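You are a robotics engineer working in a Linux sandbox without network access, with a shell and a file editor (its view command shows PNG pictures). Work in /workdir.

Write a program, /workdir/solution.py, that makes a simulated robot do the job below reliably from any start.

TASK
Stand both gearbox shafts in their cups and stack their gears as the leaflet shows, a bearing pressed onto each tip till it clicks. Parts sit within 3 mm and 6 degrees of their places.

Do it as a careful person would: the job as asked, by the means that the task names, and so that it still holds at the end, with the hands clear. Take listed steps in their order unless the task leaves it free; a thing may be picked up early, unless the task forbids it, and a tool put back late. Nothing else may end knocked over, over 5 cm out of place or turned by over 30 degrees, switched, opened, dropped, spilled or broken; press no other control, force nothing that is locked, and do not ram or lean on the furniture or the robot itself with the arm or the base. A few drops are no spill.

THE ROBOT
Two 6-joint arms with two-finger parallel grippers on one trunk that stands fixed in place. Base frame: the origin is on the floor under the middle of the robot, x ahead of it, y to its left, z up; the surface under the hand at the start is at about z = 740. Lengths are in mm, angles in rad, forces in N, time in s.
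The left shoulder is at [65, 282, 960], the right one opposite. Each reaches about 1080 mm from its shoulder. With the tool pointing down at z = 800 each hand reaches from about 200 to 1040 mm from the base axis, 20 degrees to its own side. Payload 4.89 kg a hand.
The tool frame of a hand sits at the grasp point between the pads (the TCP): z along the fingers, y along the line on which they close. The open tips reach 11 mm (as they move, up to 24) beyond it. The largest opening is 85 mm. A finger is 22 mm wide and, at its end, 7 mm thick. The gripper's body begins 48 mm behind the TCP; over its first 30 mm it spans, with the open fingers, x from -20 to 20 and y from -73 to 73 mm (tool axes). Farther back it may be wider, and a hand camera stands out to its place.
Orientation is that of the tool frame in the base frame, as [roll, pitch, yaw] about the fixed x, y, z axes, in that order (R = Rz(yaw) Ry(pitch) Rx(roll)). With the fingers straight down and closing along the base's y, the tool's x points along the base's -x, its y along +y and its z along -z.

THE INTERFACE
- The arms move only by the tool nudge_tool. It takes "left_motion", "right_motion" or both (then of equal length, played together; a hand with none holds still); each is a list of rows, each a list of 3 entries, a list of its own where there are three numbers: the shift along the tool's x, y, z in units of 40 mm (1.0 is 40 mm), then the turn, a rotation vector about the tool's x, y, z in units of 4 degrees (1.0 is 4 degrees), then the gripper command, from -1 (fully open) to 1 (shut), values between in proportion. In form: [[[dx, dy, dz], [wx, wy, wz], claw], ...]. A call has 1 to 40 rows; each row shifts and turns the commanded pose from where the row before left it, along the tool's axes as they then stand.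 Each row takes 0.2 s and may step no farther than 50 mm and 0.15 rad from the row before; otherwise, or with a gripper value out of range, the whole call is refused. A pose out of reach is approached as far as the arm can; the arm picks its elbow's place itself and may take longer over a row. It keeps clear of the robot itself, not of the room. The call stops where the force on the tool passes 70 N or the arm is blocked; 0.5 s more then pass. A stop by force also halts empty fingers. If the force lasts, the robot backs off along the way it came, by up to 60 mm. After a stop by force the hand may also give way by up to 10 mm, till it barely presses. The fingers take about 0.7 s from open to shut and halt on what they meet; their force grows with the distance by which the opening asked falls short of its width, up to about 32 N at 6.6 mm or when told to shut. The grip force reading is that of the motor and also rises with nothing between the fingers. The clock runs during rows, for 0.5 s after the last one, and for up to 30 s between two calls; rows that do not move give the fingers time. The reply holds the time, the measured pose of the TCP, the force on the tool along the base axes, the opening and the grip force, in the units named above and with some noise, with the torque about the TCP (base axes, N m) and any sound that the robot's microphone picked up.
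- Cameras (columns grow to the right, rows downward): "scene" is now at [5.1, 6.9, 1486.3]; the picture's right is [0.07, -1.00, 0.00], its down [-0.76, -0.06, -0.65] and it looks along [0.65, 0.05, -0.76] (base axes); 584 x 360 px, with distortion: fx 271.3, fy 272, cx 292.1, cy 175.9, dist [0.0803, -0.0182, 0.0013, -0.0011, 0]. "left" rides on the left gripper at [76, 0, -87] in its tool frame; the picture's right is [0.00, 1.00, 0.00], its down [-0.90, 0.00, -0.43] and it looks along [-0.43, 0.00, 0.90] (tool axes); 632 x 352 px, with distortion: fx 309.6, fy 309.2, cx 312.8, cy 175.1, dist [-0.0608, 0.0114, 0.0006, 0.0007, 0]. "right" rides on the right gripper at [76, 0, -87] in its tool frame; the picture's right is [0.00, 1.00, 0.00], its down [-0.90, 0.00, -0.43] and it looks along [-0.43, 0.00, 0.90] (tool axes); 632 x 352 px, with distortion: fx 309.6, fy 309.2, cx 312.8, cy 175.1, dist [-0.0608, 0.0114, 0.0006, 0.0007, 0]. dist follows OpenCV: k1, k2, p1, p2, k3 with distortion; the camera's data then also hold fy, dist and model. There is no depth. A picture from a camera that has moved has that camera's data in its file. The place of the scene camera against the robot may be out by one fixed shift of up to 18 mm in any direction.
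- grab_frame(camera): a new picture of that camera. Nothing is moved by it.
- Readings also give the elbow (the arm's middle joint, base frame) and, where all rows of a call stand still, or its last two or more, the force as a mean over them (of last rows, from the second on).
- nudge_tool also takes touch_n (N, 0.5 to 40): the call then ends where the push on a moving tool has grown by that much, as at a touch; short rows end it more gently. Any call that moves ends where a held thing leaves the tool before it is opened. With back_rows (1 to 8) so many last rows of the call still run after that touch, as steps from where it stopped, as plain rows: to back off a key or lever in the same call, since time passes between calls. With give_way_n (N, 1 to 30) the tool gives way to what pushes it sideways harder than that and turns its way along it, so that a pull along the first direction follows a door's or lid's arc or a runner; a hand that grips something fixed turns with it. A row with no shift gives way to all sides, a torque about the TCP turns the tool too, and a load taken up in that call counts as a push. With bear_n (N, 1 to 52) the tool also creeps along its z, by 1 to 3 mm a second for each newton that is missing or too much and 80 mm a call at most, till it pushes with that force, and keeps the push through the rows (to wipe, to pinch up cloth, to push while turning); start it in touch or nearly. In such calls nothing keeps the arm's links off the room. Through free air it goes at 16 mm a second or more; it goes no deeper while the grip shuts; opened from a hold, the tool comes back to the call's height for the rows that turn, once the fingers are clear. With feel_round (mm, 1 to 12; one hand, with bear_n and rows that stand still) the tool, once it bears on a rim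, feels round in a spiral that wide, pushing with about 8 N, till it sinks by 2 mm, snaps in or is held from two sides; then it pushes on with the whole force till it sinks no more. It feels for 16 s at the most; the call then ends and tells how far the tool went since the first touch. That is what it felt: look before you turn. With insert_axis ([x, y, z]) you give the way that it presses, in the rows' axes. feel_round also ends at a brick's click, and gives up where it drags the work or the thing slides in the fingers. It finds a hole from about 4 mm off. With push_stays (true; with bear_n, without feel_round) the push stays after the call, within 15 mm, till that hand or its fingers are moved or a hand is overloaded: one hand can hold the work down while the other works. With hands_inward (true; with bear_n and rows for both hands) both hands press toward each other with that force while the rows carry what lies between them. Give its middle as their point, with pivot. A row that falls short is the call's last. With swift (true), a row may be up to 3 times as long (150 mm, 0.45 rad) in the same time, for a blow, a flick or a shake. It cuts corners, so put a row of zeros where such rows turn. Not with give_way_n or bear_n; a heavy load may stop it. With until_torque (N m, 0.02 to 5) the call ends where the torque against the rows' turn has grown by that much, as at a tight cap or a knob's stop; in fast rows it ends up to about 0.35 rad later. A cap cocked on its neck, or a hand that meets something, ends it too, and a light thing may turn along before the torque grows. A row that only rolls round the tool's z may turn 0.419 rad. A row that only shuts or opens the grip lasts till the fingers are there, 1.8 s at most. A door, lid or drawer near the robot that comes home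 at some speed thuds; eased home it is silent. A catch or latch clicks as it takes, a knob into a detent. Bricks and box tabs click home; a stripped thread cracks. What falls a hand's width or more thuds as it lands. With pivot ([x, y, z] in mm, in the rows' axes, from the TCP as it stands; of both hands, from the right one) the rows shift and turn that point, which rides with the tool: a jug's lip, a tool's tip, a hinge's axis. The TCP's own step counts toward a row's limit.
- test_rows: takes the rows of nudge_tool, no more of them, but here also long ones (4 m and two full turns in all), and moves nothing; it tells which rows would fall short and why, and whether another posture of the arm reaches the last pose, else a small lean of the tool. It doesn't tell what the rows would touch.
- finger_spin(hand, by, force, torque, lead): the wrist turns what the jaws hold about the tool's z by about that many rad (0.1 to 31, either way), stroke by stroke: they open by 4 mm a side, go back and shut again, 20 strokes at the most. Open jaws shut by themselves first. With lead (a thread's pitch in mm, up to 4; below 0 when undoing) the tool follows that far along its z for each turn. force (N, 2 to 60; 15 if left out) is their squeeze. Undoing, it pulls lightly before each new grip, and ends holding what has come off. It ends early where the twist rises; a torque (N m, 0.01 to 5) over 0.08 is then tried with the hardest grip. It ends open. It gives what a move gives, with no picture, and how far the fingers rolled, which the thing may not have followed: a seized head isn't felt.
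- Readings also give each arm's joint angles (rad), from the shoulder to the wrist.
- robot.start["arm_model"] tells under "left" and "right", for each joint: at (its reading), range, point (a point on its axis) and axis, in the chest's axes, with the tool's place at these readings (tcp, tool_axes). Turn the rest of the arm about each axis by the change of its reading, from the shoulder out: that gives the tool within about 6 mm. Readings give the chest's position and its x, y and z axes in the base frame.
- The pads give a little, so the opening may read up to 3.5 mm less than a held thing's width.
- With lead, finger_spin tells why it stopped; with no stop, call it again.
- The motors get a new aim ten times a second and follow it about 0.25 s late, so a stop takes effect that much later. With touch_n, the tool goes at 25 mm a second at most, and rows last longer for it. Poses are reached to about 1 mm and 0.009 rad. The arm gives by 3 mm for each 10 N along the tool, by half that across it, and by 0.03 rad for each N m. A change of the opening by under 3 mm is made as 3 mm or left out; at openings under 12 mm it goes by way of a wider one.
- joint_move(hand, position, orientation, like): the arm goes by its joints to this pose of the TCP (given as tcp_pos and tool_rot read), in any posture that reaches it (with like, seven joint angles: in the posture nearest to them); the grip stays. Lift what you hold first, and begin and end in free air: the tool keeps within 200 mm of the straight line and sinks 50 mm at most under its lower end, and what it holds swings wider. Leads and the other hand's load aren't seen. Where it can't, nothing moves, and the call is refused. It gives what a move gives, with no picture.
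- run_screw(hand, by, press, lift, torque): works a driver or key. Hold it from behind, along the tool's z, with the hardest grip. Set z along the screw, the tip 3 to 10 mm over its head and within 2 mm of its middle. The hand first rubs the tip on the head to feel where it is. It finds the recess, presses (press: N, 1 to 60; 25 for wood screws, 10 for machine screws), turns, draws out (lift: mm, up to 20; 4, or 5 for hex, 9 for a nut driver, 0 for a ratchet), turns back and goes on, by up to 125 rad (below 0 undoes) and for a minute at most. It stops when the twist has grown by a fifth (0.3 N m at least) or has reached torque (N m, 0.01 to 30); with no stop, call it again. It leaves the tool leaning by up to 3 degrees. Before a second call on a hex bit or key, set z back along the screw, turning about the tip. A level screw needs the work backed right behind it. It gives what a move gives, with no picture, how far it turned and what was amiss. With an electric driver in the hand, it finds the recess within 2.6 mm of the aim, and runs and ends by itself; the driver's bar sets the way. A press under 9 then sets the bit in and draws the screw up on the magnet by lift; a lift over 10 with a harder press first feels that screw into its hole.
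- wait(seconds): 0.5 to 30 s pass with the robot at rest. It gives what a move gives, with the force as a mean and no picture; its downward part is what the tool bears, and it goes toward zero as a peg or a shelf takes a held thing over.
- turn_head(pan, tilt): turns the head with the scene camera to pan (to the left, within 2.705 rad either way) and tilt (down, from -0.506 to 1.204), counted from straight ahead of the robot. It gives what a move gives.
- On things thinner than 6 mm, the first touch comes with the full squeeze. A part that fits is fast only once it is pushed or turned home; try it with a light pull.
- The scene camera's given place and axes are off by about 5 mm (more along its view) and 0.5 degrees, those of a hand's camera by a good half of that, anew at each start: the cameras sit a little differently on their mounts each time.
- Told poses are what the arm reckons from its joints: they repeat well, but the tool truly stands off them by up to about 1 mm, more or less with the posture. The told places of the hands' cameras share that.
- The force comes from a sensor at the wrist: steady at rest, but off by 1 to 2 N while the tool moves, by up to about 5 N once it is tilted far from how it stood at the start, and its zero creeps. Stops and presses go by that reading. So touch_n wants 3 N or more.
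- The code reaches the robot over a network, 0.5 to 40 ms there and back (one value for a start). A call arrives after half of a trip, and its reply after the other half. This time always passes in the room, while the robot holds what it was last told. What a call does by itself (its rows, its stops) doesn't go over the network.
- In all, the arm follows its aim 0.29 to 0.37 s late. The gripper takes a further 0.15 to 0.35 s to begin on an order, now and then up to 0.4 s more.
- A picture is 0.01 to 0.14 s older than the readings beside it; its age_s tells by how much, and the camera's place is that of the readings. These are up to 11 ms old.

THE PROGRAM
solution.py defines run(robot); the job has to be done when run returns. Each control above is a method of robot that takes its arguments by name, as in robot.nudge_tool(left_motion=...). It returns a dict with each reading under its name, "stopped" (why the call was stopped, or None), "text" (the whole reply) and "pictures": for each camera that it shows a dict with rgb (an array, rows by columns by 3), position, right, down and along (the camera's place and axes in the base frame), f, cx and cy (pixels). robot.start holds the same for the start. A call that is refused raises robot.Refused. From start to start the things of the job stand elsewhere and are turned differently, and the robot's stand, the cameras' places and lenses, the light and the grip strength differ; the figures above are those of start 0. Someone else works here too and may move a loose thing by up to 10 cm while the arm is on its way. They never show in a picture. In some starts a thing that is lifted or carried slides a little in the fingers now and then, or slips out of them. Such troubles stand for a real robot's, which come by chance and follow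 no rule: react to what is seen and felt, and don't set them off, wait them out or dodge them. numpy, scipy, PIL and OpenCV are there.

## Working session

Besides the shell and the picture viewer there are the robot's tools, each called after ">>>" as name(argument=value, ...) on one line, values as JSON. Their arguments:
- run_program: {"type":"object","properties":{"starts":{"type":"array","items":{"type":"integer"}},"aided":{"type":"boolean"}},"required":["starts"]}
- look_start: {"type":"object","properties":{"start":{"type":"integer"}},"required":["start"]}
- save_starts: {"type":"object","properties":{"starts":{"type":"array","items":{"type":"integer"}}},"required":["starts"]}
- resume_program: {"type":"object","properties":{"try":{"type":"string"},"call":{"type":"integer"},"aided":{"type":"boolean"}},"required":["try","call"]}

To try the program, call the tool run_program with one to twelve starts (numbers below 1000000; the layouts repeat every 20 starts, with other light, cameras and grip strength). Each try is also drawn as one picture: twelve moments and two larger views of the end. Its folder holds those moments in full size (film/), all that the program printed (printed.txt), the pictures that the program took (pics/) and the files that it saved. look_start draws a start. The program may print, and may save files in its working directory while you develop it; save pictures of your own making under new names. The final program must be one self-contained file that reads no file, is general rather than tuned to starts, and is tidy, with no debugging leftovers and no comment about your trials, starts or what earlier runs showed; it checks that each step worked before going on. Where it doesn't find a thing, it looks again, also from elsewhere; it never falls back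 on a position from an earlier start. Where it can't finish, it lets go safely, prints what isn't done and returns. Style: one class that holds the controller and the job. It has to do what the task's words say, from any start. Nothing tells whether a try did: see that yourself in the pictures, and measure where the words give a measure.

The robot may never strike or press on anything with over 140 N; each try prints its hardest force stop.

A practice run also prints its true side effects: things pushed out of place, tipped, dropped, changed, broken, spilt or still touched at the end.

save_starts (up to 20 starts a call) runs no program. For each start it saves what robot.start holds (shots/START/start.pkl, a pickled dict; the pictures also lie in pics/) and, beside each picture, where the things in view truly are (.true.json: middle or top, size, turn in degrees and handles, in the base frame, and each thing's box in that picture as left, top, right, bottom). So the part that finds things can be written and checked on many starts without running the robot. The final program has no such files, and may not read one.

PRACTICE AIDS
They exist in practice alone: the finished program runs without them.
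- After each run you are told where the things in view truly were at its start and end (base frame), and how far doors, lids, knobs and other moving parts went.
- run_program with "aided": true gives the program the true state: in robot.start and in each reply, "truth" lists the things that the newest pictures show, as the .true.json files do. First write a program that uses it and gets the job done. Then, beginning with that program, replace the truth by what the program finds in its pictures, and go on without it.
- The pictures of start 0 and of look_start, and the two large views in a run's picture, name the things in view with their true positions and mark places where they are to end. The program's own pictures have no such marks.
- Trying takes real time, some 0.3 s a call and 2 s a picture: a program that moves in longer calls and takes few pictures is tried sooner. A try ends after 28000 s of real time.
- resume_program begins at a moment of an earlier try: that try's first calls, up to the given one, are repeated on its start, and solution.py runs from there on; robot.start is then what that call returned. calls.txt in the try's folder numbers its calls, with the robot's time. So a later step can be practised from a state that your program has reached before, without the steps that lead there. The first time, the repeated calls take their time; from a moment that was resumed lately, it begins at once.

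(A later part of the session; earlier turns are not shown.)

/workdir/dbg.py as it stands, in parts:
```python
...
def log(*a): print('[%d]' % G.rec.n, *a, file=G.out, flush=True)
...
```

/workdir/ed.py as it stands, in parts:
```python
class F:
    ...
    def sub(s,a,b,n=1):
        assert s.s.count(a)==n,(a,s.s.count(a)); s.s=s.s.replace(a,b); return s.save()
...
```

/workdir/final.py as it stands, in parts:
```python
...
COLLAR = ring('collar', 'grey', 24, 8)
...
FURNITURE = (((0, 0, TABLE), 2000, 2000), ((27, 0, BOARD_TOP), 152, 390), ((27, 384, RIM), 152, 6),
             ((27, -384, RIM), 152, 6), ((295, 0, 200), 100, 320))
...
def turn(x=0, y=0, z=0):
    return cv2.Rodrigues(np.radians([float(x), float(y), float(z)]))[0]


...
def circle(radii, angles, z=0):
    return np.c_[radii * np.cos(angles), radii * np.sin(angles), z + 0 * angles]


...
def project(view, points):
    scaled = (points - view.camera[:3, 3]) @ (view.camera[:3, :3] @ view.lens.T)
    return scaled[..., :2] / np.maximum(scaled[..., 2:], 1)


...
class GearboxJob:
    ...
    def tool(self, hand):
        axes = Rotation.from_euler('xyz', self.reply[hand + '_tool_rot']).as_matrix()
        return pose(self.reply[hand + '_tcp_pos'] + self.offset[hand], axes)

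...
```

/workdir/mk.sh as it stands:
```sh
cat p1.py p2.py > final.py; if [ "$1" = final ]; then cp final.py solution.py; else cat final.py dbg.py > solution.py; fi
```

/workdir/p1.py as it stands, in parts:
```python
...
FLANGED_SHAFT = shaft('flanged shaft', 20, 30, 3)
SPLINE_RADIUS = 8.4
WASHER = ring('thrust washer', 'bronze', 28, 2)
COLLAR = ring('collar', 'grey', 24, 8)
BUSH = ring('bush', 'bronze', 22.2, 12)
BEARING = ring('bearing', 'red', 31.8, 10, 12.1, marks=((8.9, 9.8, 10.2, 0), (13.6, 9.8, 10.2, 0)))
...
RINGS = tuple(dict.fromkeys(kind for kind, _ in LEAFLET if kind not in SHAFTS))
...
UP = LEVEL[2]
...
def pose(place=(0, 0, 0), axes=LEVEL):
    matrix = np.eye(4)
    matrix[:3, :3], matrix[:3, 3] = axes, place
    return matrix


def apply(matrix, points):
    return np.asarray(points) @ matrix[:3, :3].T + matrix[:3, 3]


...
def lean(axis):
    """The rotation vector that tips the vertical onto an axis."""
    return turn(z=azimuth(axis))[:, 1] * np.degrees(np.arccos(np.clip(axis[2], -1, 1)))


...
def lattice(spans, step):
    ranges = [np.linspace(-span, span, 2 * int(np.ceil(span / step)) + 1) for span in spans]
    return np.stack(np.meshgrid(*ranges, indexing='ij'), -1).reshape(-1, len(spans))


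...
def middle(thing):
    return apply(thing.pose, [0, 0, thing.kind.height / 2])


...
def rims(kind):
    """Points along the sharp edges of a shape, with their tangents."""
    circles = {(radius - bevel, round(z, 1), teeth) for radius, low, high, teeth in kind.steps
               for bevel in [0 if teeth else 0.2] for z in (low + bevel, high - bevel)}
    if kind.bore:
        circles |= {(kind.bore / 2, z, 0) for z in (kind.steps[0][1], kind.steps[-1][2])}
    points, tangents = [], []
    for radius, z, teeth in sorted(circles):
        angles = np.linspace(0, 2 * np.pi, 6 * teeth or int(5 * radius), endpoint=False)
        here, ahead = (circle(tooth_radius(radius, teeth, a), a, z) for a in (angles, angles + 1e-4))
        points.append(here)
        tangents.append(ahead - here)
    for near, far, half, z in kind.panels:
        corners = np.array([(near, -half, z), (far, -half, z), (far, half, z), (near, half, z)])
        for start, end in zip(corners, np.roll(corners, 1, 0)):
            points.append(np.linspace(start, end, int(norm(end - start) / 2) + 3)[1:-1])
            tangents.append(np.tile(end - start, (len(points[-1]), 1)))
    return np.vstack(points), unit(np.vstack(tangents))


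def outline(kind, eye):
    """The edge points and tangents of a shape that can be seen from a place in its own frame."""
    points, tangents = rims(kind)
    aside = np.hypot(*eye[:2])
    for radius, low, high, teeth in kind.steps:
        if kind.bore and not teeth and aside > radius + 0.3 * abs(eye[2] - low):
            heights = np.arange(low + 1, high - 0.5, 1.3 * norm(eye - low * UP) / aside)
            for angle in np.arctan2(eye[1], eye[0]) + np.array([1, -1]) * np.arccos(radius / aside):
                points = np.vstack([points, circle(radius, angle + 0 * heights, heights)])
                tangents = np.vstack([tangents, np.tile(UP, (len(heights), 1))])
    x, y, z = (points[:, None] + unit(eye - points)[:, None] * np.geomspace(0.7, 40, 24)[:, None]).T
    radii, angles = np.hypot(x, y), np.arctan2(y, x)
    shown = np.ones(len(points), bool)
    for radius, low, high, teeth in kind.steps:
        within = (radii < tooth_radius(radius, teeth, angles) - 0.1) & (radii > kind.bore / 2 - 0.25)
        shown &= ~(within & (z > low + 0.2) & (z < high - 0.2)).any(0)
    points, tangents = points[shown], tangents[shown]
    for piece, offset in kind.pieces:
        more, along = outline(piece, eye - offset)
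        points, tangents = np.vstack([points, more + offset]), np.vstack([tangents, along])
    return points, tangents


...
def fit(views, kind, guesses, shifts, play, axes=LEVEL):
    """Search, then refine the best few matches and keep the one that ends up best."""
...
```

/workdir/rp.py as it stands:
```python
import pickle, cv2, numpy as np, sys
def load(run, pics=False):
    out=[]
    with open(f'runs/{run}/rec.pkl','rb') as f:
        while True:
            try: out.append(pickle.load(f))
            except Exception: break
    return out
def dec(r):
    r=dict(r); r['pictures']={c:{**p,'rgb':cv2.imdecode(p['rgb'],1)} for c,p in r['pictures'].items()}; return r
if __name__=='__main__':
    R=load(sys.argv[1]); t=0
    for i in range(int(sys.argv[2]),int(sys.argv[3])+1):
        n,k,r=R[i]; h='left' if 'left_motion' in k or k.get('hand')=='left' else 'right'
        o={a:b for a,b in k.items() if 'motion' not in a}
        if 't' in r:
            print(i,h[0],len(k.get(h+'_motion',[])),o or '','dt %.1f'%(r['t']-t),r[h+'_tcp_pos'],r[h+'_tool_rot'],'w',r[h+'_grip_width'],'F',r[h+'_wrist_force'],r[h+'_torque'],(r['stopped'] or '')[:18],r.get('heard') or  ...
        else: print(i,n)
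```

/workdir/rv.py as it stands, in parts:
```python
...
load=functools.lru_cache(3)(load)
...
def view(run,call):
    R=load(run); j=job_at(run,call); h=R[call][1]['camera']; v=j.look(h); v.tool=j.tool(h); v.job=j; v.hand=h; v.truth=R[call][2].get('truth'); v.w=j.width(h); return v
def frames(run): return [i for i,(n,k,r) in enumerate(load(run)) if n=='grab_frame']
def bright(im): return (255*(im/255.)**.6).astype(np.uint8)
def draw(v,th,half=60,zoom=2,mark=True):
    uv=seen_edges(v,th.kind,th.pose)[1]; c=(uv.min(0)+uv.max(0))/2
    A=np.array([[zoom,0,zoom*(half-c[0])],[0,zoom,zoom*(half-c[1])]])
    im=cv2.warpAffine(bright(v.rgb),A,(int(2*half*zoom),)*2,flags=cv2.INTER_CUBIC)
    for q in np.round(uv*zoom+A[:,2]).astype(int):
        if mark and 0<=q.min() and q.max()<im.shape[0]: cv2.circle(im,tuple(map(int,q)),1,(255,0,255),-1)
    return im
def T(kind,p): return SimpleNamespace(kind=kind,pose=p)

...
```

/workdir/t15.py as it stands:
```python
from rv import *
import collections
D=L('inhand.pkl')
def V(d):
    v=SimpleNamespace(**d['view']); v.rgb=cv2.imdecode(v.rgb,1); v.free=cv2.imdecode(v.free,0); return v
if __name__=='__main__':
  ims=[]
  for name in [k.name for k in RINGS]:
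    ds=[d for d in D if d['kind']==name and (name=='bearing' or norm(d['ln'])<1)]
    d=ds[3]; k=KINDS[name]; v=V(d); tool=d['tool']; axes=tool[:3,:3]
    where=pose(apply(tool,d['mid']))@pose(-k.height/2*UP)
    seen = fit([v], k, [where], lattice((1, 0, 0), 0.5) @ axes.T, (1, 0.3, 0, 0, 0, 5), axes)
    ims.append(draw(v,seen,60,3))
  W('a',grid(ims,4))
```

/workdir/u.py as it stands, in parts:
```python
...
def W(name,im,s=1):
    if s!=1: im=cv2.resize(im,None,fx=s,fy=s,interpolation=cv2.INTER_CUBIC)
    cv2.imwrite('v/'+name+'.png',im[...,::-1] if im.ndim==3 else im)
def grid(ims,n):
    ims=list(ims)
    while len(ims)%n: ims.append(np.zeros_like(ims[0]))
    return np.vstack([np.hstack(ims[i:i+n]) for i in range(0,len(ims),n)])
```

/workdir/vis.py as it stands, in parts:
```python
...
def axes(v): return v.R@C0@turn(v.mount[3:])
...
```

View /workdir/v/a.png

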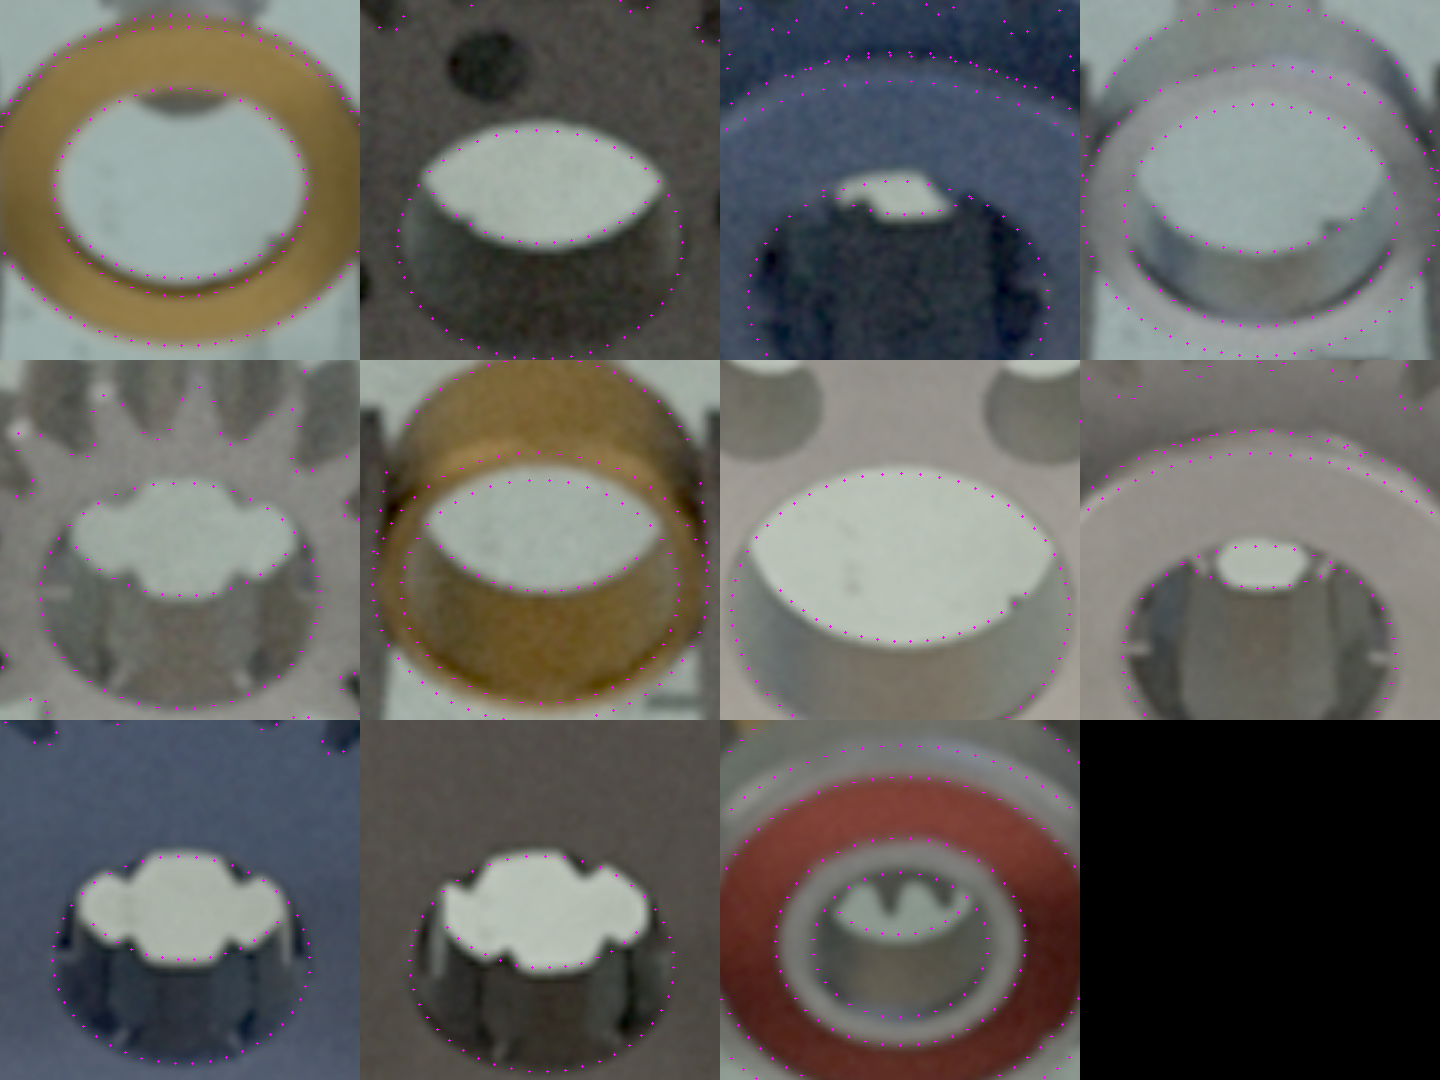

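```bash
cd /workdir; python - <<'EOF'
from ed import F
f=F('p1.py')
f.sub("""        circles |= {(kind.bore / 2, z, 0) for z in (kind.steps[0][1], kind.steps[-1][2])}
""","""        chamfer = min(CHAMFER, kind.height / 8)
        circles |= {(kind.bore / 2, z, 0) for z in (kind.steps[0][1] + chamfer, kind.steps[-1][2] - chamfer)}
""")
f.sub("np.geomspace(0.7, 40, 24)","np.geomspace(1, 40, 24)")
f.sub("SPLINE_RADIUS = 8.4\n","SPLINE_RADIUS = 8.4\nCHAMFER = 0.7\n")
EOF
cat ed.py; sh mk.sh; cat > t16.py <<'EOF'
from t15 import *
for c in (0,0.4,0.7,1.0):
  S.CHAMFER=c; S.rims.cache_clear(); print('chamfer',c)
  for k in RINGS:
    ds=[d for d in D if d['kind']==k.name and (k is BEARING or (norm(d['ln'])<1 and norm(d['mid']-d['mid2'])<1.5))][:14]
    sc=[];er=[];zf=[]
    for d in ds:
        v=V(d); tool=d['tool']; axes=tool[:3,:3]
        where=pose(apply(tool,d['mid']))@pose(-k.height/2*UP)
        seen = fit([v], k, [where], lattice((1, 0, 0), 0.5) @ axes.T, (1, 0.3, 0, 0, 0, 5), axes)
        fr = fit([v], k, [seen.pose], lattice((1, 0, 1), 0.5) @ axes.T, (3, 0.3, 3, 0, 8, 5), axes)
        sc.append(seen.score); zf.append(np.r_[middle(fr)-middle(seen),lean(fr.pose[:3,2])[1],fr.score/seen.score])
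        if d['truth']: er.append(middle(seen)-d['truth']['centre'])
    print('  %-20s'%k.name,np.percentile(sc,(0,50)),np.median(er,0) if er else '', 'free',np.median(zf,0),np.std(zf,0))
EOF
python t16.py
```

```text
class F:
    def __init__(s,f): s.f=f; s.s=open(f).read()
    def rep(s,a,b,new):
        i=s.s.index(a); j=s.s.index(b,i+1) if b else len(s.s); s.s=s.s[:i]+new+s.s[j:]; return s.save()
    def sub(s,a,b,n=1):
        assert s.s.count(a)==n,(a,s.s.count(a)); s.s=s.s.replace(a,b); return s.save()
    def save(s): open(s.f,'w').write(s.s); return s
chamfer 0
  thrust washer        [0.35 0.41] [ 0.29  0.29 -0.2 ] free [-0.28  0.04  0.3  -0.69  1.03] [0.29 0.03 0.38 0.5  0.05]
  drilled gear         [0.41 0.58] [ 0.44 -0.11 -0.4 ] free [ 0.48  0.01 -0.45 -0.15  1.02] [0.32 0.02 0.51 0.48 0.08]
  blue necked gear     [0.27 0.35] [ 0.85  0.13 -0.5 ] free [ 0.16  0.02 -0.2  -0.39  1.04] [0.36 0.02 0.44 0.63 0.11]
  collar               [0.27 0.36] [ 0.71  0.07 -0.2 ] free [-0.51  0.04  0.5  -1.13  1.05] [0.29 0.04 0.4  0.55 0.1 ]
  small gear           [0.44 0.61] [ 0.31  0.01 -0.3 ] free [-0.16  0.03  0.25 -0.49  1.04] [0.3  0.02 0.4  0.25 0.04]
  bush                 [0.21 0.32] [ 0.92 -0.31 -0.2 ] free [-0.24  0.03 -0.   -2.26  1.15] [0.31 0.03 0.61 0.42 0.19]
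  large drilled gear   [0.43 0.56] [ 0.76 -0.09 -0.3 ] free [-0.14  0.02  0.35 -0.5   1.13] [0.37 0.03 0.45 0.3  0.15]
  steel necked gear    [0.26 0.35] [ 0.86  0.15 -0.44] free [-0.27  0.06  0.22 -0.77  1.05] [0.59 0.05 0.6  0.6  0.13]
  plain gear           [0.3  0.52] [0.3  0.18 0.16] free [-0.02  0.04 -0.    0.14  1.01] [0.49 0.02 0.48 0.18 0.04]
  large plain gear     [0.2  0.43] [0.18 0.27 0.15] free [-0.51  0.03  0.65  0.2   1.08] [0.79 0.03 0.81 0.22 0.11]
  bearing              [0.16 0.24]  free [-0.15  0.01  0.33 -0.61  1.12] [0.36 0.02 0.44 0.41 0.09]
chamfer 0.4
  thrust washer        [0.34 0.41] [ 0.29  0.28 -0.2 ] free [ 0.04  0.04 -0.12 -0.67  1.03] [0.3  0.03 0.41 0.54 0.04]
  drilled gear         [0.49 0.66] [ 0.44 -0.09 -0.4 ] free [ 0.7   0.02 -0.61 -0.13  1.05] [0.34 0.03 0.51 0.62 0.06]
  blue necked gear     [0.21 0.39] [ 0.8   0.13 -0.5 ] free [ 0.18  0.03 -0.22 -0.2   1.07] [0.34 0.02 0.41 0.44 0.21]
  collar               [0.29 0.35] [ 0.57  0.09 -0.2 ] free [-0.01  0.01 -0.04  0.48  1.03] [0.49 0.03 0.82 1.1  0.05]
  small gear           [0.4  0.58] [ 0.3   0.02 -0.3 ] free [ 0.01  0.03 -0.07  0.26  1.02] [0.27 0.03 0.39 0.28 0.03]
  bush                 [0.27 0.37] [ 0.85 -0.31 -0.2 ] free [ 0.74  0.03 -1.03 -1.13  1.19] [0.36 0.03 0.61 0.51 0.1 ]
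  large drilled gear   [0.51 0.61] [ 0.75 -0.12 -0.3 ] free [-0.09  0.02  0.24 -0.1   1.07] [0.41 0.02 0.53 0.24 0.12]
  steel necked gear    [0.32 0.37] [ 0.74  0.14 -0.43] free [ 0.04  0.03 -0.11 -0.19  1.07] [0.59 0.04 0.6  0.72 0.1 ]
  plain gear           [0.34 0.47] [0.33 0.17 0.16] free [-0.    0.03 -0.03  0.17  1.01] [0.43 0.02 0.44 0.25 0.06]
  large plain gear     [0.22 0.46] [0.2  0.27 0.15] free [-0.4   0.01  0.48  0.17  1.06] [0.72 0.03 0.72 0.18 0.1 ]
  bearing              [0.23 0.31]  free [-0.06  0.01  0.15 -0.57  1.08] [0.35 0.02 0.42 0.34 0.05]
chamfer 0.7
  thrust washer        [0.34 0.41] [ 0.29  0.28 -0.2 ] free [ 0.04  0.04 -0.12 -0.67  1.03] [0.3  0.03 0.41 0.54 0.04]
  drilled gear         [0.56 0.71] [ 0.47 -0.07 -0.4 ] free [ 0.61  0.02 -0.84  0.28  1.05] [0.33 0.03 0.45 0.6  0.07]
  blue necked gear     [0.31 0.46] [ 0.78  0.14 -0.5 ] free [ 0.06  0.03 -0.09  0.26  1.  ] [0.34 0.02 0.39 0.4  0.12]
  collar               [0.24 0.34] [ 0.4   0.13 -0.2 ] free [ 0.72  0.02 -1.02  0.38  1.09] [0.35 0.03 0.52 1.03 0.13]
  small gear           [0.38 0.5 ] [ 0.26  0.03 -0.3 ] free [ 0.33  0.03 -0.55  0.7   1.07] [0.24 0.04 0.33 0.23 0.06]
  bush                 [0.32 0.38] [ 0.87 -0.29 -0.2 ] free [ 0.76  0.03 -1.07  0.17  1.11] [0.37 0.03 0.55 0.51 0.12]
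  large drilled gear   [0.47 0.61] [ 0.75 -0.11 -0.3 ] free [-0.08  0.01  0.12  0.2   1.06] [0.46 0.02 0.53 0.17 0.12]
  steel necked gear    [0.36 0.43] [ 0.75  0.13 -0.42] free [ 0.03  0.03 -0.02  0.25  1.01] [0.6  0.04 0.58 0.93 0.08]
  plain gear           [0.36 0.46] [0.31 0.16 0.16] free [ 0.12  0.02 -0.2   0.39  1.04] [0.35 0.02 0.37 0.23 0.03]
  large plain gear     [0.3  0.44] [0.19 0.27 0.15] free [-0.27  0.02  0.34  0.33  1.02] [0.57 0.03 0.56 0.16 0.04]
  bearing              [0.29 0.35]  free [-0.15  0.02  0.22 -0.46  1.02] [0.37 0.02 0.44 0.27 0.05]
chamfer 1.0
  thrust washer        [0.34 0.41] [ 0.29  0.28 -0.2 ] free [ 0.04  0.04 -0.12 -0.67  1.03] [0.3  0.03 0.41 0.54 0.04]
  drilled gear         [0.39 0.56] [ 0.47 -0.08 -0.4 ] free [ 0.63  0.03 -0.99  0.76  1.05] [0.36 0.03 0.48 0.56 0.15]
  blue necked gear     [0.28 0.35] [ 0.79  0.14 -0.5 ] free [-0.07  0.02  0.04  0.61  1.  ] [0.35 0.02 0.4  0.38 0.1 ]
  collar               [0.23 0.32] [ 0.38  0.07 -0.2 ] free [ 0.38  0.   -0.47  1.77  1.12] [0.27 0.03 0.41 0.68 0.17]
  small gear           [0.33 0.42] [ 0.24  0.05 -0.3 ] free [ 0.36  0.03 -0.61  0.97  0.99] [0.23 0.04 0.31 0.18 0.09]
  bush                 [0.3  0.35] [ 0.88 -0.31 -0.2 ] free [ 0.77  0.03 -1.1   1.34  1.17] [0.36 0.03 0.51 0.49 0.1 ]
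  large drilled gear   [0.25 0.5 ] [ 0.74 -0.08 -0.3 ] free [-0.09  0.02  0.04  0.35  1.08] [0.44 0.02 0.51 0.1  0.14]
  steel necked gear    [0.23 0.34] [ 0.78  0.13 -0.42] free [-0.16  0.02  0.16  0.26  1.01] [0.58 0.04 0.55 1.12 0.11]
  plain gear           [0.32 0.37] [0.29 0.15 0.16] free [ 0.04  0.02 -0.09  0.61  1.02] [0.31 0.03 0.37 0.19 0.05]
  large plain gear     [0.27 0.37] [0.16 0.26 0.15] free [-0.4   0.02  0.51  0.48  1.03] [0.55 0.02 0.56 0.13 0.05]
  bearing              [0.31 0.35]  free [-0.25  0.02  0.35 -0.07  1.02] [0.37 0.02 0.45 0.26 0.03]
```

```bash
cd /workdir; blk(){ sed -n "/===== $2 /,/===== $(($2+1)) /p" runs/$1/log.txt | grep -v '^      <' | cut -c1-260; }; blk 020_start16 6; blk 020_start16 12; blk 020_start12 13; blk 020_start8 9;  blk 020_start8 14; cat > blk.sh <<'EOF'
sed -n "/===== $2 /,/===== $(($2+1)) /p" runs/$1/log.txt | grep -v '^      <' | cut -c1-${3:-260}
EOF
```

```text
[257] ===== 6 collar t 456.8
[262] inspect_ring <collar [503.1  72.7 750. ] lean[  0.6 -45.4] s0.34 err[ 2.1 -0.3 -1. ]/43> -> (<collar [502.  73. 749.] lean[0. 0.] s0.29 err[ 1. -0. -2.]/43>,(v,v))  
[262] plan_grasp  -> <yaw 0 lean[ 0. 15.] open 33 room 3.3 cost 9.8 z 769.2>  
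[268] pick  -> False  
[273] inspect_ring <collar [502.  73. 749.] lean[0. 0.] s0.29 err[ 1. -0. -2.]/43> -> (<collar [502.   72.8 749.4] lean[-0. -0.] s0.31 err[ 1.  -0.2 -1.6]/43>,(v,v))  
[273] plan_grasp  -> <yaw 0 lean[ -0. -30.] open 33 room 4.9 cost 14.5 z 769.1>  
[277] last_look  -> None  
[279] pick  -> False  
[284] inspect_ring <collar [502.   72.8 749.4] lean[-0. -0.] s0.31 err[ 1.  -0.2 -1.6]/43> -> (<collar [502.2  73.  748.4] lean[0. 0.] s0.27 err[ 1.2 -0.  -2.6]/43>,(v,v))  
[284] plan_grasp  -> <yaw 0 lean[ 0. 15.] open 33 room 3.2 cost 16.6 z 768.6>  
[290] pick  -> False  
[295] inspect_ring <collar [502.2  73.  748.4] lean[0. 0.] s0.27 err[ 1.2 -0.  -2.6]/43> -> (<collar [502.   72.9 749.1] lean[-0. -0.] s0.29 err[ 1.  -0.1 -1.9]/43>,(v,v))  
[295] plan_grasp  -> <yaw 0 lean[ -0. -30.] open 33 room 4.6 cost 20.5 z 768.8>  4s
[299] last_look  -> None  
[301] pick  -> False  4s
[306] inspect_ring <collar [502.   72.9 749.1] lean[-0. -0.] s0.29 err[ 1.  -0.1 -1.9]/43> -> (<collar [501.1  72.7 751.4] lean[  0.7 -32.7] s0.37 err[ 0.1 -0.3  0.4]/43>,(v,v))  
[306] plan_grasp  -> <yaw 27 lean[ -6.9 -19.6] open 33 room 3.5 cost 12.4 z 772.6>  
[310] last_look  -> <collar [501.2  72.8 751.4] lean[  0.7 -32.7] s0.35 err[ 0.2 -0.2  0.4]/43>  
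[312] pick  -> True <collar [501.4  72.2 767.6] lean[  0.6 -32.8] s0.00 err[0.4 0.2 0.6]/45> in hand [-1.1  0.  23.2] 
[315] follow_load v -> None <collar [636.6 -64.9 895.4] lean[ -2.4 -15.1] s0.00 err[ 1.6  0.1 -3.6]/12> in hand [-3.2  0.4 26.2] 
[315] follow_stand v -> True [ 635.3 -119.9  793.3] 
[318]       feel left 17.1 h 69.0 F [0.6, -0.6, -0.3] [0.02, 0.07, -0.02] <collar [635.5 -65.5 866.3] lean[-2.5 -0.2] s0.00 err[ 0.5  0.5 -3.7]/6> in hand [-3.2  0.4 26.2]
[318] enter 0 88 52.0 6 -> (0,0)  
[321] pass_shoulder 0 52.0 (0,0) -> None  
[321] deliver 0 -> True  
[327] touch left [635.4 -64.9 893.3] 48.0 19.5 # -> 850.1  
[327] excess left collar 0 -> -0.2  
[327] ===== 7 small gear t 566.7
[446] ===== 12 steel necked gear t 769.2
[451] inspect_ring <steel necked gear [ 784.5 -419.   759.8] lean[0. 0.] s0.37 err[0.5 0.  0.8]> -> (<steel necked gear [ 784.7 -419.1  758.8] lean[0. 0.] s0.73 err[ 0.7 -0.1 -0.2]>,(v,v))  
[451] plan_grasp  -> <yaw 0 lean[  0. -15.] open 51 room 5.0 cost 11.0 z 776.0>  
[455] last_look  -> None  
[457] pick  -> False  
[462] inspect_ring <steel necked gear [ 784.7 -419.1  758.8] lean[0. 0.] s0.73 err[ 0.7 -0.1 -0.2]> -> (<steel necked gear [ 785.  -419.2  758.1] lean[0. 0.] s0.70 err[ 1.  -0.2 -0.9]>,(v,v))  
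[462] plan_grasp  -> <yaw 29 lean[  7.5 -13. ] open 51 room 3.5 cost 11.3 z 775.3>  
[466] last_look  -> <steel necked gear [ 785.6 -418.1  758.1] lean[0. 0.] s0.26 err[ 1.6  0.9 -0.9]>  
[468] pick  -> True <steel necked gear [ 785.9 -418.7  774.6] lean[-0.2 -0.1] s0.00 err[ 1.9  0.3 -0.4]> in hand [-1.4  0.  18.5] 
[471] follow_load v -> None <steel necked gear [ 635.3 -175.8  904.6] lean[-0.4  0.1] s0.00 err[ 2.3  0.2 -0.4]> in hand [-1.7  0.2 18.5] 
[471] follow_stand v -> True [ 636.  -120.2  793.3] 
[474]       feel left 48.3 h 68.3 F [1.9, 0.0, 2.0] [-0.06, 0.14, 0.04] <steel necked gear [ 637.  -175.2  871.6] lean[-0.6 -0. ] s0.00 err[ 2.  -0.2 -1.4]> in hand [-1.7  0.2 18.5]
[474] enter 1 88 20.0 6 -> (0,0)  
[474] pass_shoulder 1 20.0 (0,0) -> None  
[474] deliver 1 -> True  
[480] touch right [ 636.2 -175.2  893.3] 68.0 19.5 # -> 830.1  
[480] excess right steel necked gear 1 -> -0.2  
[480] ===== 13 collar t 823.8
[428] ===== 13 collar t 729.1
[433] inspect_ring <collar [ 449.8 -417.2  748.4] lean[ -4.2 -28.5] s0.32 err[ 1.8 -0.2 -0.6]/31> -> (<collar [ 449.9 -416.7  747.6] lean[ -0.2 -35.8] s0.42 err[ 1.9  0.3 -1.4]/31>,(v,v))  
[433] plan_grasp  -> <yaw 0 lean[ -0.2 -35.8] open 33 room 3.9 cost 9.4 z 768.0>  
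[435]     ! None  REACH [438.2, -417.9, 916.0]
[437] pick  -> False  
[441] inspect_ring <collar [ 449.9 -416.7  747.6] lean[ -0.2 -35.8] s0.42 err[ 1.9  0.3 -1.4]/31> -> (<collar [ 448.9 -416.5  746.2] lean[-0.  0.] s0.34 err[ 0.9  0.5 -2.8]/31>,(v,v))  
[441] plan_grasp  -> <yaw 0 lean[-0.  0.] open 33 room 3.9 cost 10.5 z 766.0>  
[445] last_look  -> <collar [ 450.2 -416.1  746.2] lean[-0.  0.] s0.19 err[ 2.2  0.9 -2.8]/31>  
[447] pick  -> True <collar [ 450.2 -416.1  761.4] lean[0.3 0. ] s0.00 err[ 2.2  0.9 -3.6]/31> in hand [-6.2  0.  20.7] 
[450] follow_load v -> None <collar [ 581.6 -174.3  902.4] lean[ -0.1 -21.9] s0.00 err[-0.4  0.7  0.4]/31> in hand [-3.2  0.1 17. ] 
[450] follow_stand v -> True [ 585.5 -119.9  793.1] 
[455]       feel left 17.2 h 57.1 F [-0.9, -0.5, -1.6] [0.06, -0.05, -0.05] <collar [ 584.5 -174.6  854.2] lean[-0.2  0.1] s0.00 err[-0.5  0.4  1.2]/9> in hand [-3.2  0.1 17. ]
[455] enter 1 88 40.0 6 -> (0,0)  
[455] pass_shoulder 1 40.0 (0,0) -> None  
[455] deliver 1 -> True  
[461] touch right [ 585.6 -174.9  893.1] 60.0 19.5 # -> 838.0  
[461] excess right collar 1 -> -0.1  
[461] ===== 14 plain gear t 776.0
[331] ===== 9 bush t 562.8
[337] inspect_ring <bush [ 493.  -352.1  746.1] lean[0. 0.] s0.57 err[ 0.  -0.1  0.1]> -> (<bush [ 493.4 -352.   746.2] lean[0. 0.] s0.87 err[0.4 0.  0.2]>,(v,v))  
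[337] plan_grasp  -> <yaw 0 lean[ 0. -0.] open 31 room 3.1 cost 1.3 z 766.0>  
[341] last_look  -> <bush [ 493.4 -351.8  746.2] lean[0. 0.] s0.45 err[0.4 0.2 0.2]>  
[343] pick  -> True <bush [ 493.7 -351.8  761.7] lean[ 0.1 -0. ] s0.00 err[0.7 0.2 0.7]> in hand [-0.   0.  19.6] 
[344]     ! None stopped in row 4 (right hand): the held thing left the tool; the comma  [493.9, -351.8, 855.8]
[345] deliver 1 -> False  
[351] notice (v,v) -> None missing []
[355] inspect_ring <bush [ 493.5 -351.7  745.8] lean[0. 0.] s0.87 err[ 0.5  0.3 -0.2]> -> (<bush [ 493.6 -351.8  746. ] lean[0. 0.] s0.86 err[ 0.6  0.2 -0. ]>,(v,v))  
[355] plan_grasp  -> <yaw 0 lean[ 0. -0.] open 31 room 4.8 cost 1.5 z 766.8>  
[361] pick  -> False  
[366] inspect_ring <bush [ 493.6 -351.8  746. ] lean[0. 0.] s0.86 err[ 0.6  0.2 -0. ]> -> (<bush [ 493.5 -351.5  746.2] lean[0. 0.] s0.85 err[0.5 0.5 0.2]>,(v,v))  
[366] plan_grasp  -> <yaw 29 lean[ 0. -0.] open 31 room 3.1 cost 6.2 z 766.0>  
[370] last_look  -> <bush [ 493.6 -351.1  746.2] lean[0. 0.] s0.36 err[0.6 0.9 0.2]>  
[373]       feel left 2.5 h -39.6 F [-3.0, -1.2, -1.0] [0.0, 0.05, -0.04] <bush [ 492.5 -351.1  759.8] lean[0.2 0.1] s0.00 err[1.5 0.9 0.8]/1> in hand [-4.9  0.  20.2]
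[373] pick  -> True <bush [ 492.5 -351.1  759.8] lean[0.2 0.1] s0.00 err[1.5 0.9 0.8]/1> in hand [-4.9  0.  20.2] 
[376] follow_load v -> None <bush [633.1 -24.4 900.4] lean[ 0.2 -0.1] s0.00 err[1.1 0.6 0.4]/1> in hand [-3.2  0.1 20.2] 
[376] follow_stand v -> True [634.6  29.9 793.4] 
[378] enter 1 88 17.8 6 -> (0,0)  
[378] pass_shoulder 1 17.8 (0,0) -> None  
[378] deliver 1 -> True  
[384] touch right [634.5 -25.1 893.4] 90.0 19.5 # -> 807.5  
[384] excess right bush 1 -> -0.9  
[384] ===== 10 large drilled gear t 646.9
[510] ===== 14 plain gear t 863.5
[516] inspect_ring <plain gear [ 619.4 -300.4  755. ] lean[0. 0.] s0.46 err[-0.6 -0.4  0. ]> -> (<plain gear [ 620. -300.  755.] lean[0. 0.] s0.78 err[ 0. -0. -0.]>,(v,v))  
[516] plan_grasp  -> <yaw 0 lean[ 0. -0.] open 56 room 4.8 cost 1.5 z 773.2>  
[522] pick  -> False  
[527] inspect_ring <plain gear [ 620. -300.  755.] lean[0. 0.] s0.78> -> (None,(v,v))  
[527] notice (v,v) -> None missing []
[531] inspect_ring <plain gear [ 602.3 -246.9  755.2] lean[0. 0.] s0.80 err[-0.7  0.1  0.2]> -> (<plain gear [ 602.5 -246.8  755. ] lean[0. 0.] s0.83 err[-0.5  0.2  0. ]>,(v,v))  
[531] plan_grasp  -> <yaw 0 lean[ 0. -0.] open 56 room 4.8 cost 1.5 z 773.2>  
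[535] last_look  -> <plain gear [ 603.  -246.4  755. ] lean[0. 0.] s0.64 err[0.  0.6 0. ]>  
[537] pick  -> True <plain gear [ 603.  -246.2  770.9] lean[0.1 0. ] s0.00 err[ 0.  -0.2 -0.1]> in hand [-0.2  0.  18.8] 
[540] follow_load v -> None <plain gear [634.8 -25.  900.5] lean[0.1 0. ] s0.00 err[ 0.8 -0.   0.5]> in hand [-0.3  0.1 18.8] 
[540] follow_stand v -> True [634.8  29.5 793.4] 
[543]       feel left 22.7 h 70.7 F [0.7, -0.4, 1.8] [0.03, 0.05, 0.0] <plain gear [634.7 -25.1 870.1] lean[0.1 0. ] s0.00 err[ 0.7 -0.1  0.1]> in hand [-0.3  0.1 18.8]
[543] enter 1 88 48.0 6 -> (0,0)  
[547]       feel left 19.4 h 67.4 F [0.4, -0.6, 1.9] [0.07, 0.05, 0.04] <plain gear [635.  -24.7 866.8] lean[0.1 0. ] s0.00 err[-0.   0.3 -0.2]> in hand [-0.3  0.1 18.8]
[547] pass_shoulder 1 48.0 (0,0) -> None  
[547] deliver 1 -> True  
[553] touch right [634.8 -25.5 893.4] 48.0 19.5 # -> 850.6  
[553] excess right plain gear 1 -> 0.2  
[553] ===== 15 large plain gear t 927.4
```

```bash
cd /workdir; python rp.py 020_start8 355 373 | cut -c1-220; python rp.py 020_start12 433 437 | cut -c1-220; python - <<'EOF'
from rp import load
R=load('020_start12')
for i in (434,435): print(R[i][2]['text'][:900]); print(R[i][2]['right_joint angles'])
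print(R[0][2]['arm_model']['right'])
EOF
cat > t17.py <<'EOF'
from rv import *
ims=[]
for run,calls,mid,ln in (('020_start16',(260,262),(501,73,751),(0,-43)),('020_start12',(439,441),(448,-417,749),(0,-31))):
    print([c for c in frames(run) if calls[0]-6<c<=calls[1]])
    vs=[view(run,c) for c in calls]
    th=T(COLLAR,pose(mid,turn(*ln))@pose(-4*UP))
    shifts = lattice((4.5, 4.5, 4.5), 1.5)
    flat = fit(vs, COLLAR, [pose(mid)@pose(-4*UP)], shifts, (5, 5, 5, 0, 0, 5))
    le = fit(vs, COLLAR, [th.pose]*2, shifts, (5, 5, 5, 20, 20, 5))
    print(flat.score,le.score,middle(le),lean(le.pose[:3,2]))
    for v in vs: ims+=[draw(v,le,40,3,False),draw(v,flat,40,3),draw(v,le,40,3)]
W('a',grid(ims,6))
EOF
python t17.py
```

```text
355 grab_frame
356 r 3  dt 595.8 [494.4, -351.8, 918.6] [3.138, 0.007, 3.136] w 30.8 F [0.4, -0.9, 0.4] [0.11, 0.04, 0.01]  
357 r 6  dt 1.9 [494.7, -351.4, 795.9] [3.136, 0.007, 3.136] w 30.8 F [-0.2, -0.1, 0.8] [0.01, -0.03, 0.01]  
358 r 12 {'touch_n': 4} dt 2.8 [494.5, -351.5, 772.0] [3.136, 0.007, 3.136] w 30.8 F [0.8, -0.4, 1.5] [0.02, 0.05, 0.0] stopped in row 11  
359 r 3 {'touch_n': 4} dt 0.9 [494.5, -351.3, 772.1] [3.136, 0.005, 3.136] w 30.8 F [-0.1, -0.7, 1.5] [0.09, 0.03, 0.02] stopped in row 2 ( 
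360 r 1  dt 0.9 [494.6, -351.2, 772.1] [3.138, 0.004, 3.136] w 30.8 F [-0.2, -0.8, 1.1] [0.09, 0.0, 0.01]  
361 r 4  dt 1.5 [494.5, -351.0, 801.7] [3.138, 0.004, 3.136] w 30.8 F [0.1, -0.3, 0.7] [0.04, 0.01, -0.02]  
362 r 6  dt 1.9 [494.5, -351.1, 918.6] [3.138, 0.002, 3.136] w 30.8 F [0.0, -0.3, 0.3] [0.04, 0.01, -0.01]  
363 r 3  dt 1.9 [519.7, -302.1, 905.2] [3.14, 0.0, 3.136] w 85.0 F [0.0, -0.8, 0.9] [0.09, -0.02, 0.0]  
364 grab_frame
365 r 4  dt 1.6 [519.3, -402.1, 905.1] [3.138, 0.0, 3.136] w 85.0 F [0.5, 0.1, 0.7] [-0.04, 0.08, -0.01]  
366 grab_frame
367 r 6  dt 2.3 [490.2, -353.8, 919.0] [-3.138, 0.002, -2.621] w 30.8 F [0.6, -0.7, 0.3] [0.1, 0.08, 0.0]  
368 r 6  dt 1.8 [490.4, -353.7, 795.5] [-3.138, 0.002, -2.621] w 30.8 F [0.4, -0.2, 1.2] [0.01, 0.05, 0.01]  
369 r 11 {'touch_n': 4} dt 2.9 [490.1, -353.8, 765.9] [-3.138, 0.0, -2.621] w 30.8 F [0.0, -0.6, 1.0] [0.07, -0.01, 0.01]  
370 grab_frame
371 r 1  dt 1.4 [491.1, -356.1, 765.7] [-3.131, 0.0, -2.625] w 22.0 F [2.8, -7.2, 1.3] [-0.08, -0.01, -0.08]  
372 r 7 {'touch_n': 12} dt 1.2 [489.6, -354.9, 768.1] [-3.136, -0.002, -2.627] w 22.0 F [-2.4, -1.9, 2.0] [0.02, -0.01, -0.04] stopped in row 3 ( 
373 r 6 {'touch_n': 12} dt 1.9 [488.6, -353.7, 779.3] [3.138, 0.0, -2.62] w 22.0 F [-3.0, -1.2, -1.0] [0.0, 0.05, -0.04]  
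433 grab_frame
434 r 7  dt 736.2 [438.0, -418.2, 918.0] [-3.141, 0.616, 3.141] w 33.1 F [-1.0, -0.5, -0.7] [0.07, -0.14, 0.06]  
435 r 6  dt 0.8 [438.2, -417.9, 916.0] [3.14, 0.615, 3.141] w 33.1 F [-0.8, -0.2, -0.6] [0.02, -0.1, 0.05]  
436 r 1  dt 0.8 [438.2, -417.9, 916.1] [3.14, 0.615, 3.141] w 33.1 F [-1.1, -0.2, -0.2] [0.01, -0.1, 0.06]  
437 r 4  dt 1.4 [437.5, -418.1, 946.2] [3.14, 0.615, 3.141] w 33.1 F [-1.2, -0.3, -1.0] [0.02, -0.18, 0.03]  
t: 736.2
left_tcp_pos: [447.1, 499.8, 1019.8]
left_tool_rot: [-3.138, 0.004, -3.137]
left_wrist_force: [0.5, -0.5, -0.3]
left_torque: [0.06, 0.08, 0.04]
left_grip_width: 19.5
left_grip_force: 0.1
left_joint angles: [-0.553, -0.25, 0.0, 2.105, 1.857, 1.566, -0.548]
left_elbow: [-25.8, 359.1, 1372.1]
right_tcp_pos: [438.0, -418.2, 918.0]
right_tool_rot: [-3.141, 0.616, 3.141]
right_wrist_force: [-1.0, -0.5, -0.7]
right_torque: [0.07, -0.14, 0.06]
right_grip_width: 33.1
right_grip_force: 0.0
right_joint angles: [-0.59, -0.361, 0.0, 2.773, 2.944, 1.243, -0.501]
right_elbow: [-61.0, -331.1, 1358.1]
right joints allow a turn about the tool's z of: [3.491, -2.443]
chest position: [-0.1, 0.0, 960.1]
chest axes: [[1.0, 0.0, 0.0], [0.0, 1.0, 0.0], [0.0, 0.0, 1.0]]
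head pan, tilt: [-0.225, 0.922]
[-0.59, -0.361, 0.0, 2.773, 2.944, 1.243, -0.501]
t: 737.0
left_tcp_pos: [447.2, 499.8, 1019.8]
left_tool_rot: [-3.138, 0.004, -3.137]
left_wrist_force: [0.6, -0.2, -0.3]
left_torque: [0.01, 0.09, 0.04]
left_grip_width: 19.5
left_grip_force: 0.1
left_joint angles: [-0.553, -0.25, 0.0, 2.105, 1.857, 1.566, -0.548]
left_elbow: [-25.8, 359.1, 1372.1]
right_tcp_pos: [438.2, -417.9, 916.0]
right_tool_rot: [3.14, 0.615, 3.141]
right_wrist_force: [-0.8, -0.2, -0.6]
right_torque: [0.02, -0.1, 0.05]
right_grip_width: 33.1
right_grip_force: 0.0
right_joint angles: [-0.59, -0.351, 0.0, 2.777, 2.955, 1.243, -0.501]
right_elbow: [-57.0, -333.0, 1358.9]
right hand out of reach, approached as far as the arm can: row 1 (row 1: the arm would meet the robot's body; short by 23.0 mm and 0.0 rad)
right joints allow a turn about the tool's z of: [3.491, -2.443]
chest position: [-0.1, 0.0, 960.1]
chest axes: [[1.0, 0.0, 0.0], [0.0, 1.0, 0.0], [0.0, 0.0, 1.0]
[-0.59, -0.351, 0.0, 2.777, 2.955, 1.243, -0.501]
{'at': [-0.34156, 0.14085, 0.0, 1.55142, 1.6914, 1.57097, -0.34139], 'range': [[-2.96706, 2.96706], [-1.65806, 1.95477], [0.0, 0.0], [0.03491, 2.86234], [-1.15192, 4.76475], [-2.96706, 2.96706], [-3.05433, 3.05433]], 'point': [[60.0, -420.0, 0.0], [106.2, -290.0, 0.0], [106.2, -290.0, 0.0], [118.6, -433.4, 420.8], [485.2, -563.8, 373.3], [527.7, -444.1, 373.3], [621.9, -477.6, 273.2]], 'axis': [[0.0, 0.0, 1.0], [0.335, 0.9422, 0.0], [0.0, 0.0, 0.0], [0.335, 0.9422, 0.0], [-0.335, -0.9422, 0.0], [-0.9422, 0.335, 0.0008], [-0.0009, 0.0001, -1.0]], 'slides': [False, False, False, False, False, False, False], 'tcp': [621.8, -477.6, 131.2], 'tool_axes': [[-1.0, 0.0002, 0.0009], [0.0002, 1.0, 0.0001], [-0.0009, 0.0001, -1.0]]}
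[260, 262]
0.2807563655747621 0.39975591719091497 [502.76  72.91 749.86] [ -0.75 -41.76   0.  ]
[439, 441]
0.3330681440429044 0.3809249330250264 [ 449.69 -416.48  747.96] [  0.47 -32.42   0.  ]
```

View /workdir/v/a.png

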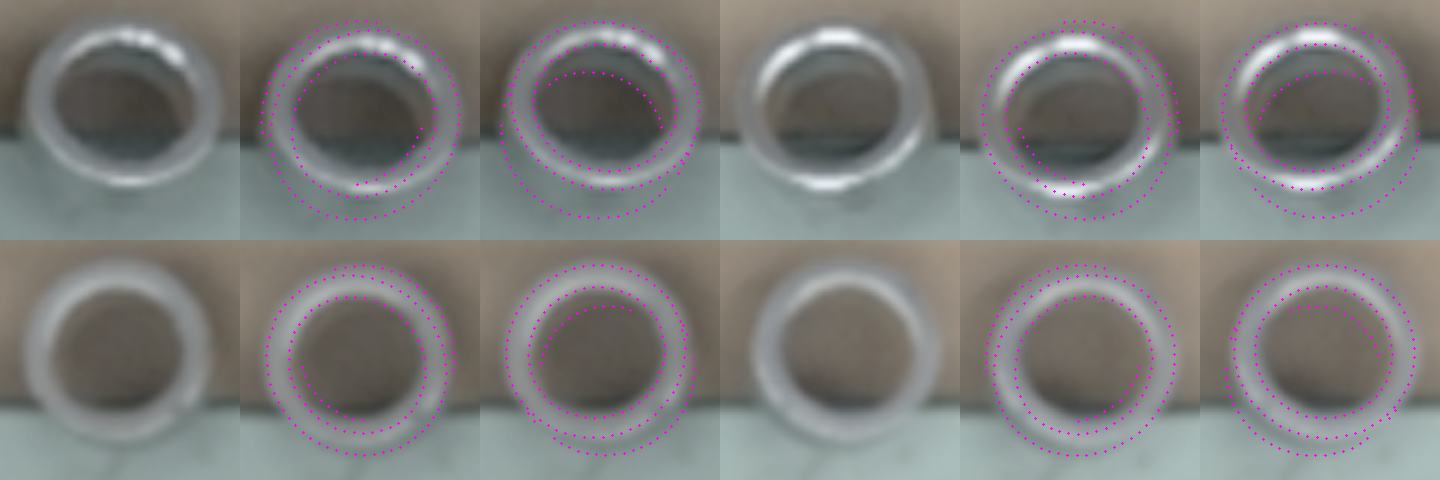

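```bash
cd /workdir; cat > t18.py <<'EOF'
from rv import *
ims=[]
for c in (353,355,341,370):
    v=view('020_start8',c); j=v.job; im=bright(v.rgb).copy()
    for top,hx,hy in FURNITURE[1:4]:
        P=apply(j.board,np.array(top)+np.array([(-hx,-hy,0),(hx,-hy,0),(hx,hy,0),(-hx,hy,0)]))
        for a,b in zip(P,np.roll(P,1,0)):
            for q in project(v,np.linspace(a,b,int(norm(a-b)/3))): cv2.circle(im,tuple(map(int,q)),1,(255,0,255),-1)
    q=project(v,np.array([493,-352,746.])).astype(int)
    ims.append(cv2.warpAffine(im,np.array([[2.,0,300-2*q[0]],[0,2,220-2*q[1]]]),(600,440)))
W('a',grid(ims,2)); print(j.board)
EOF
python t18.py; python - <<'EOF'
import json,glob
for s in (8,0,1):
    for t in json.load(open(glob.glob(f'/workdir/shots/{s}/**/*scene*.true.json',recursive=True)[0])):
        if any(w in t['name'] for w in ('board','stand','tray','mat')): print(s,{k:v for k,v in t.items() if k!='box'})
EOF
```

```text
[[  1.    -0.     0.   634.99]
 [  0.     1.     0.    29.9 ]
 [  0.     0.     1.   793.39]
 [  0.     0.     0.     1.  ]]Traceback (most recent call last):
  File "<stdin>", line 4, in <module>
  File "<stdin>", line 4, in <genexpr>
TypeError: string indices must be integers, not 'str'
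```

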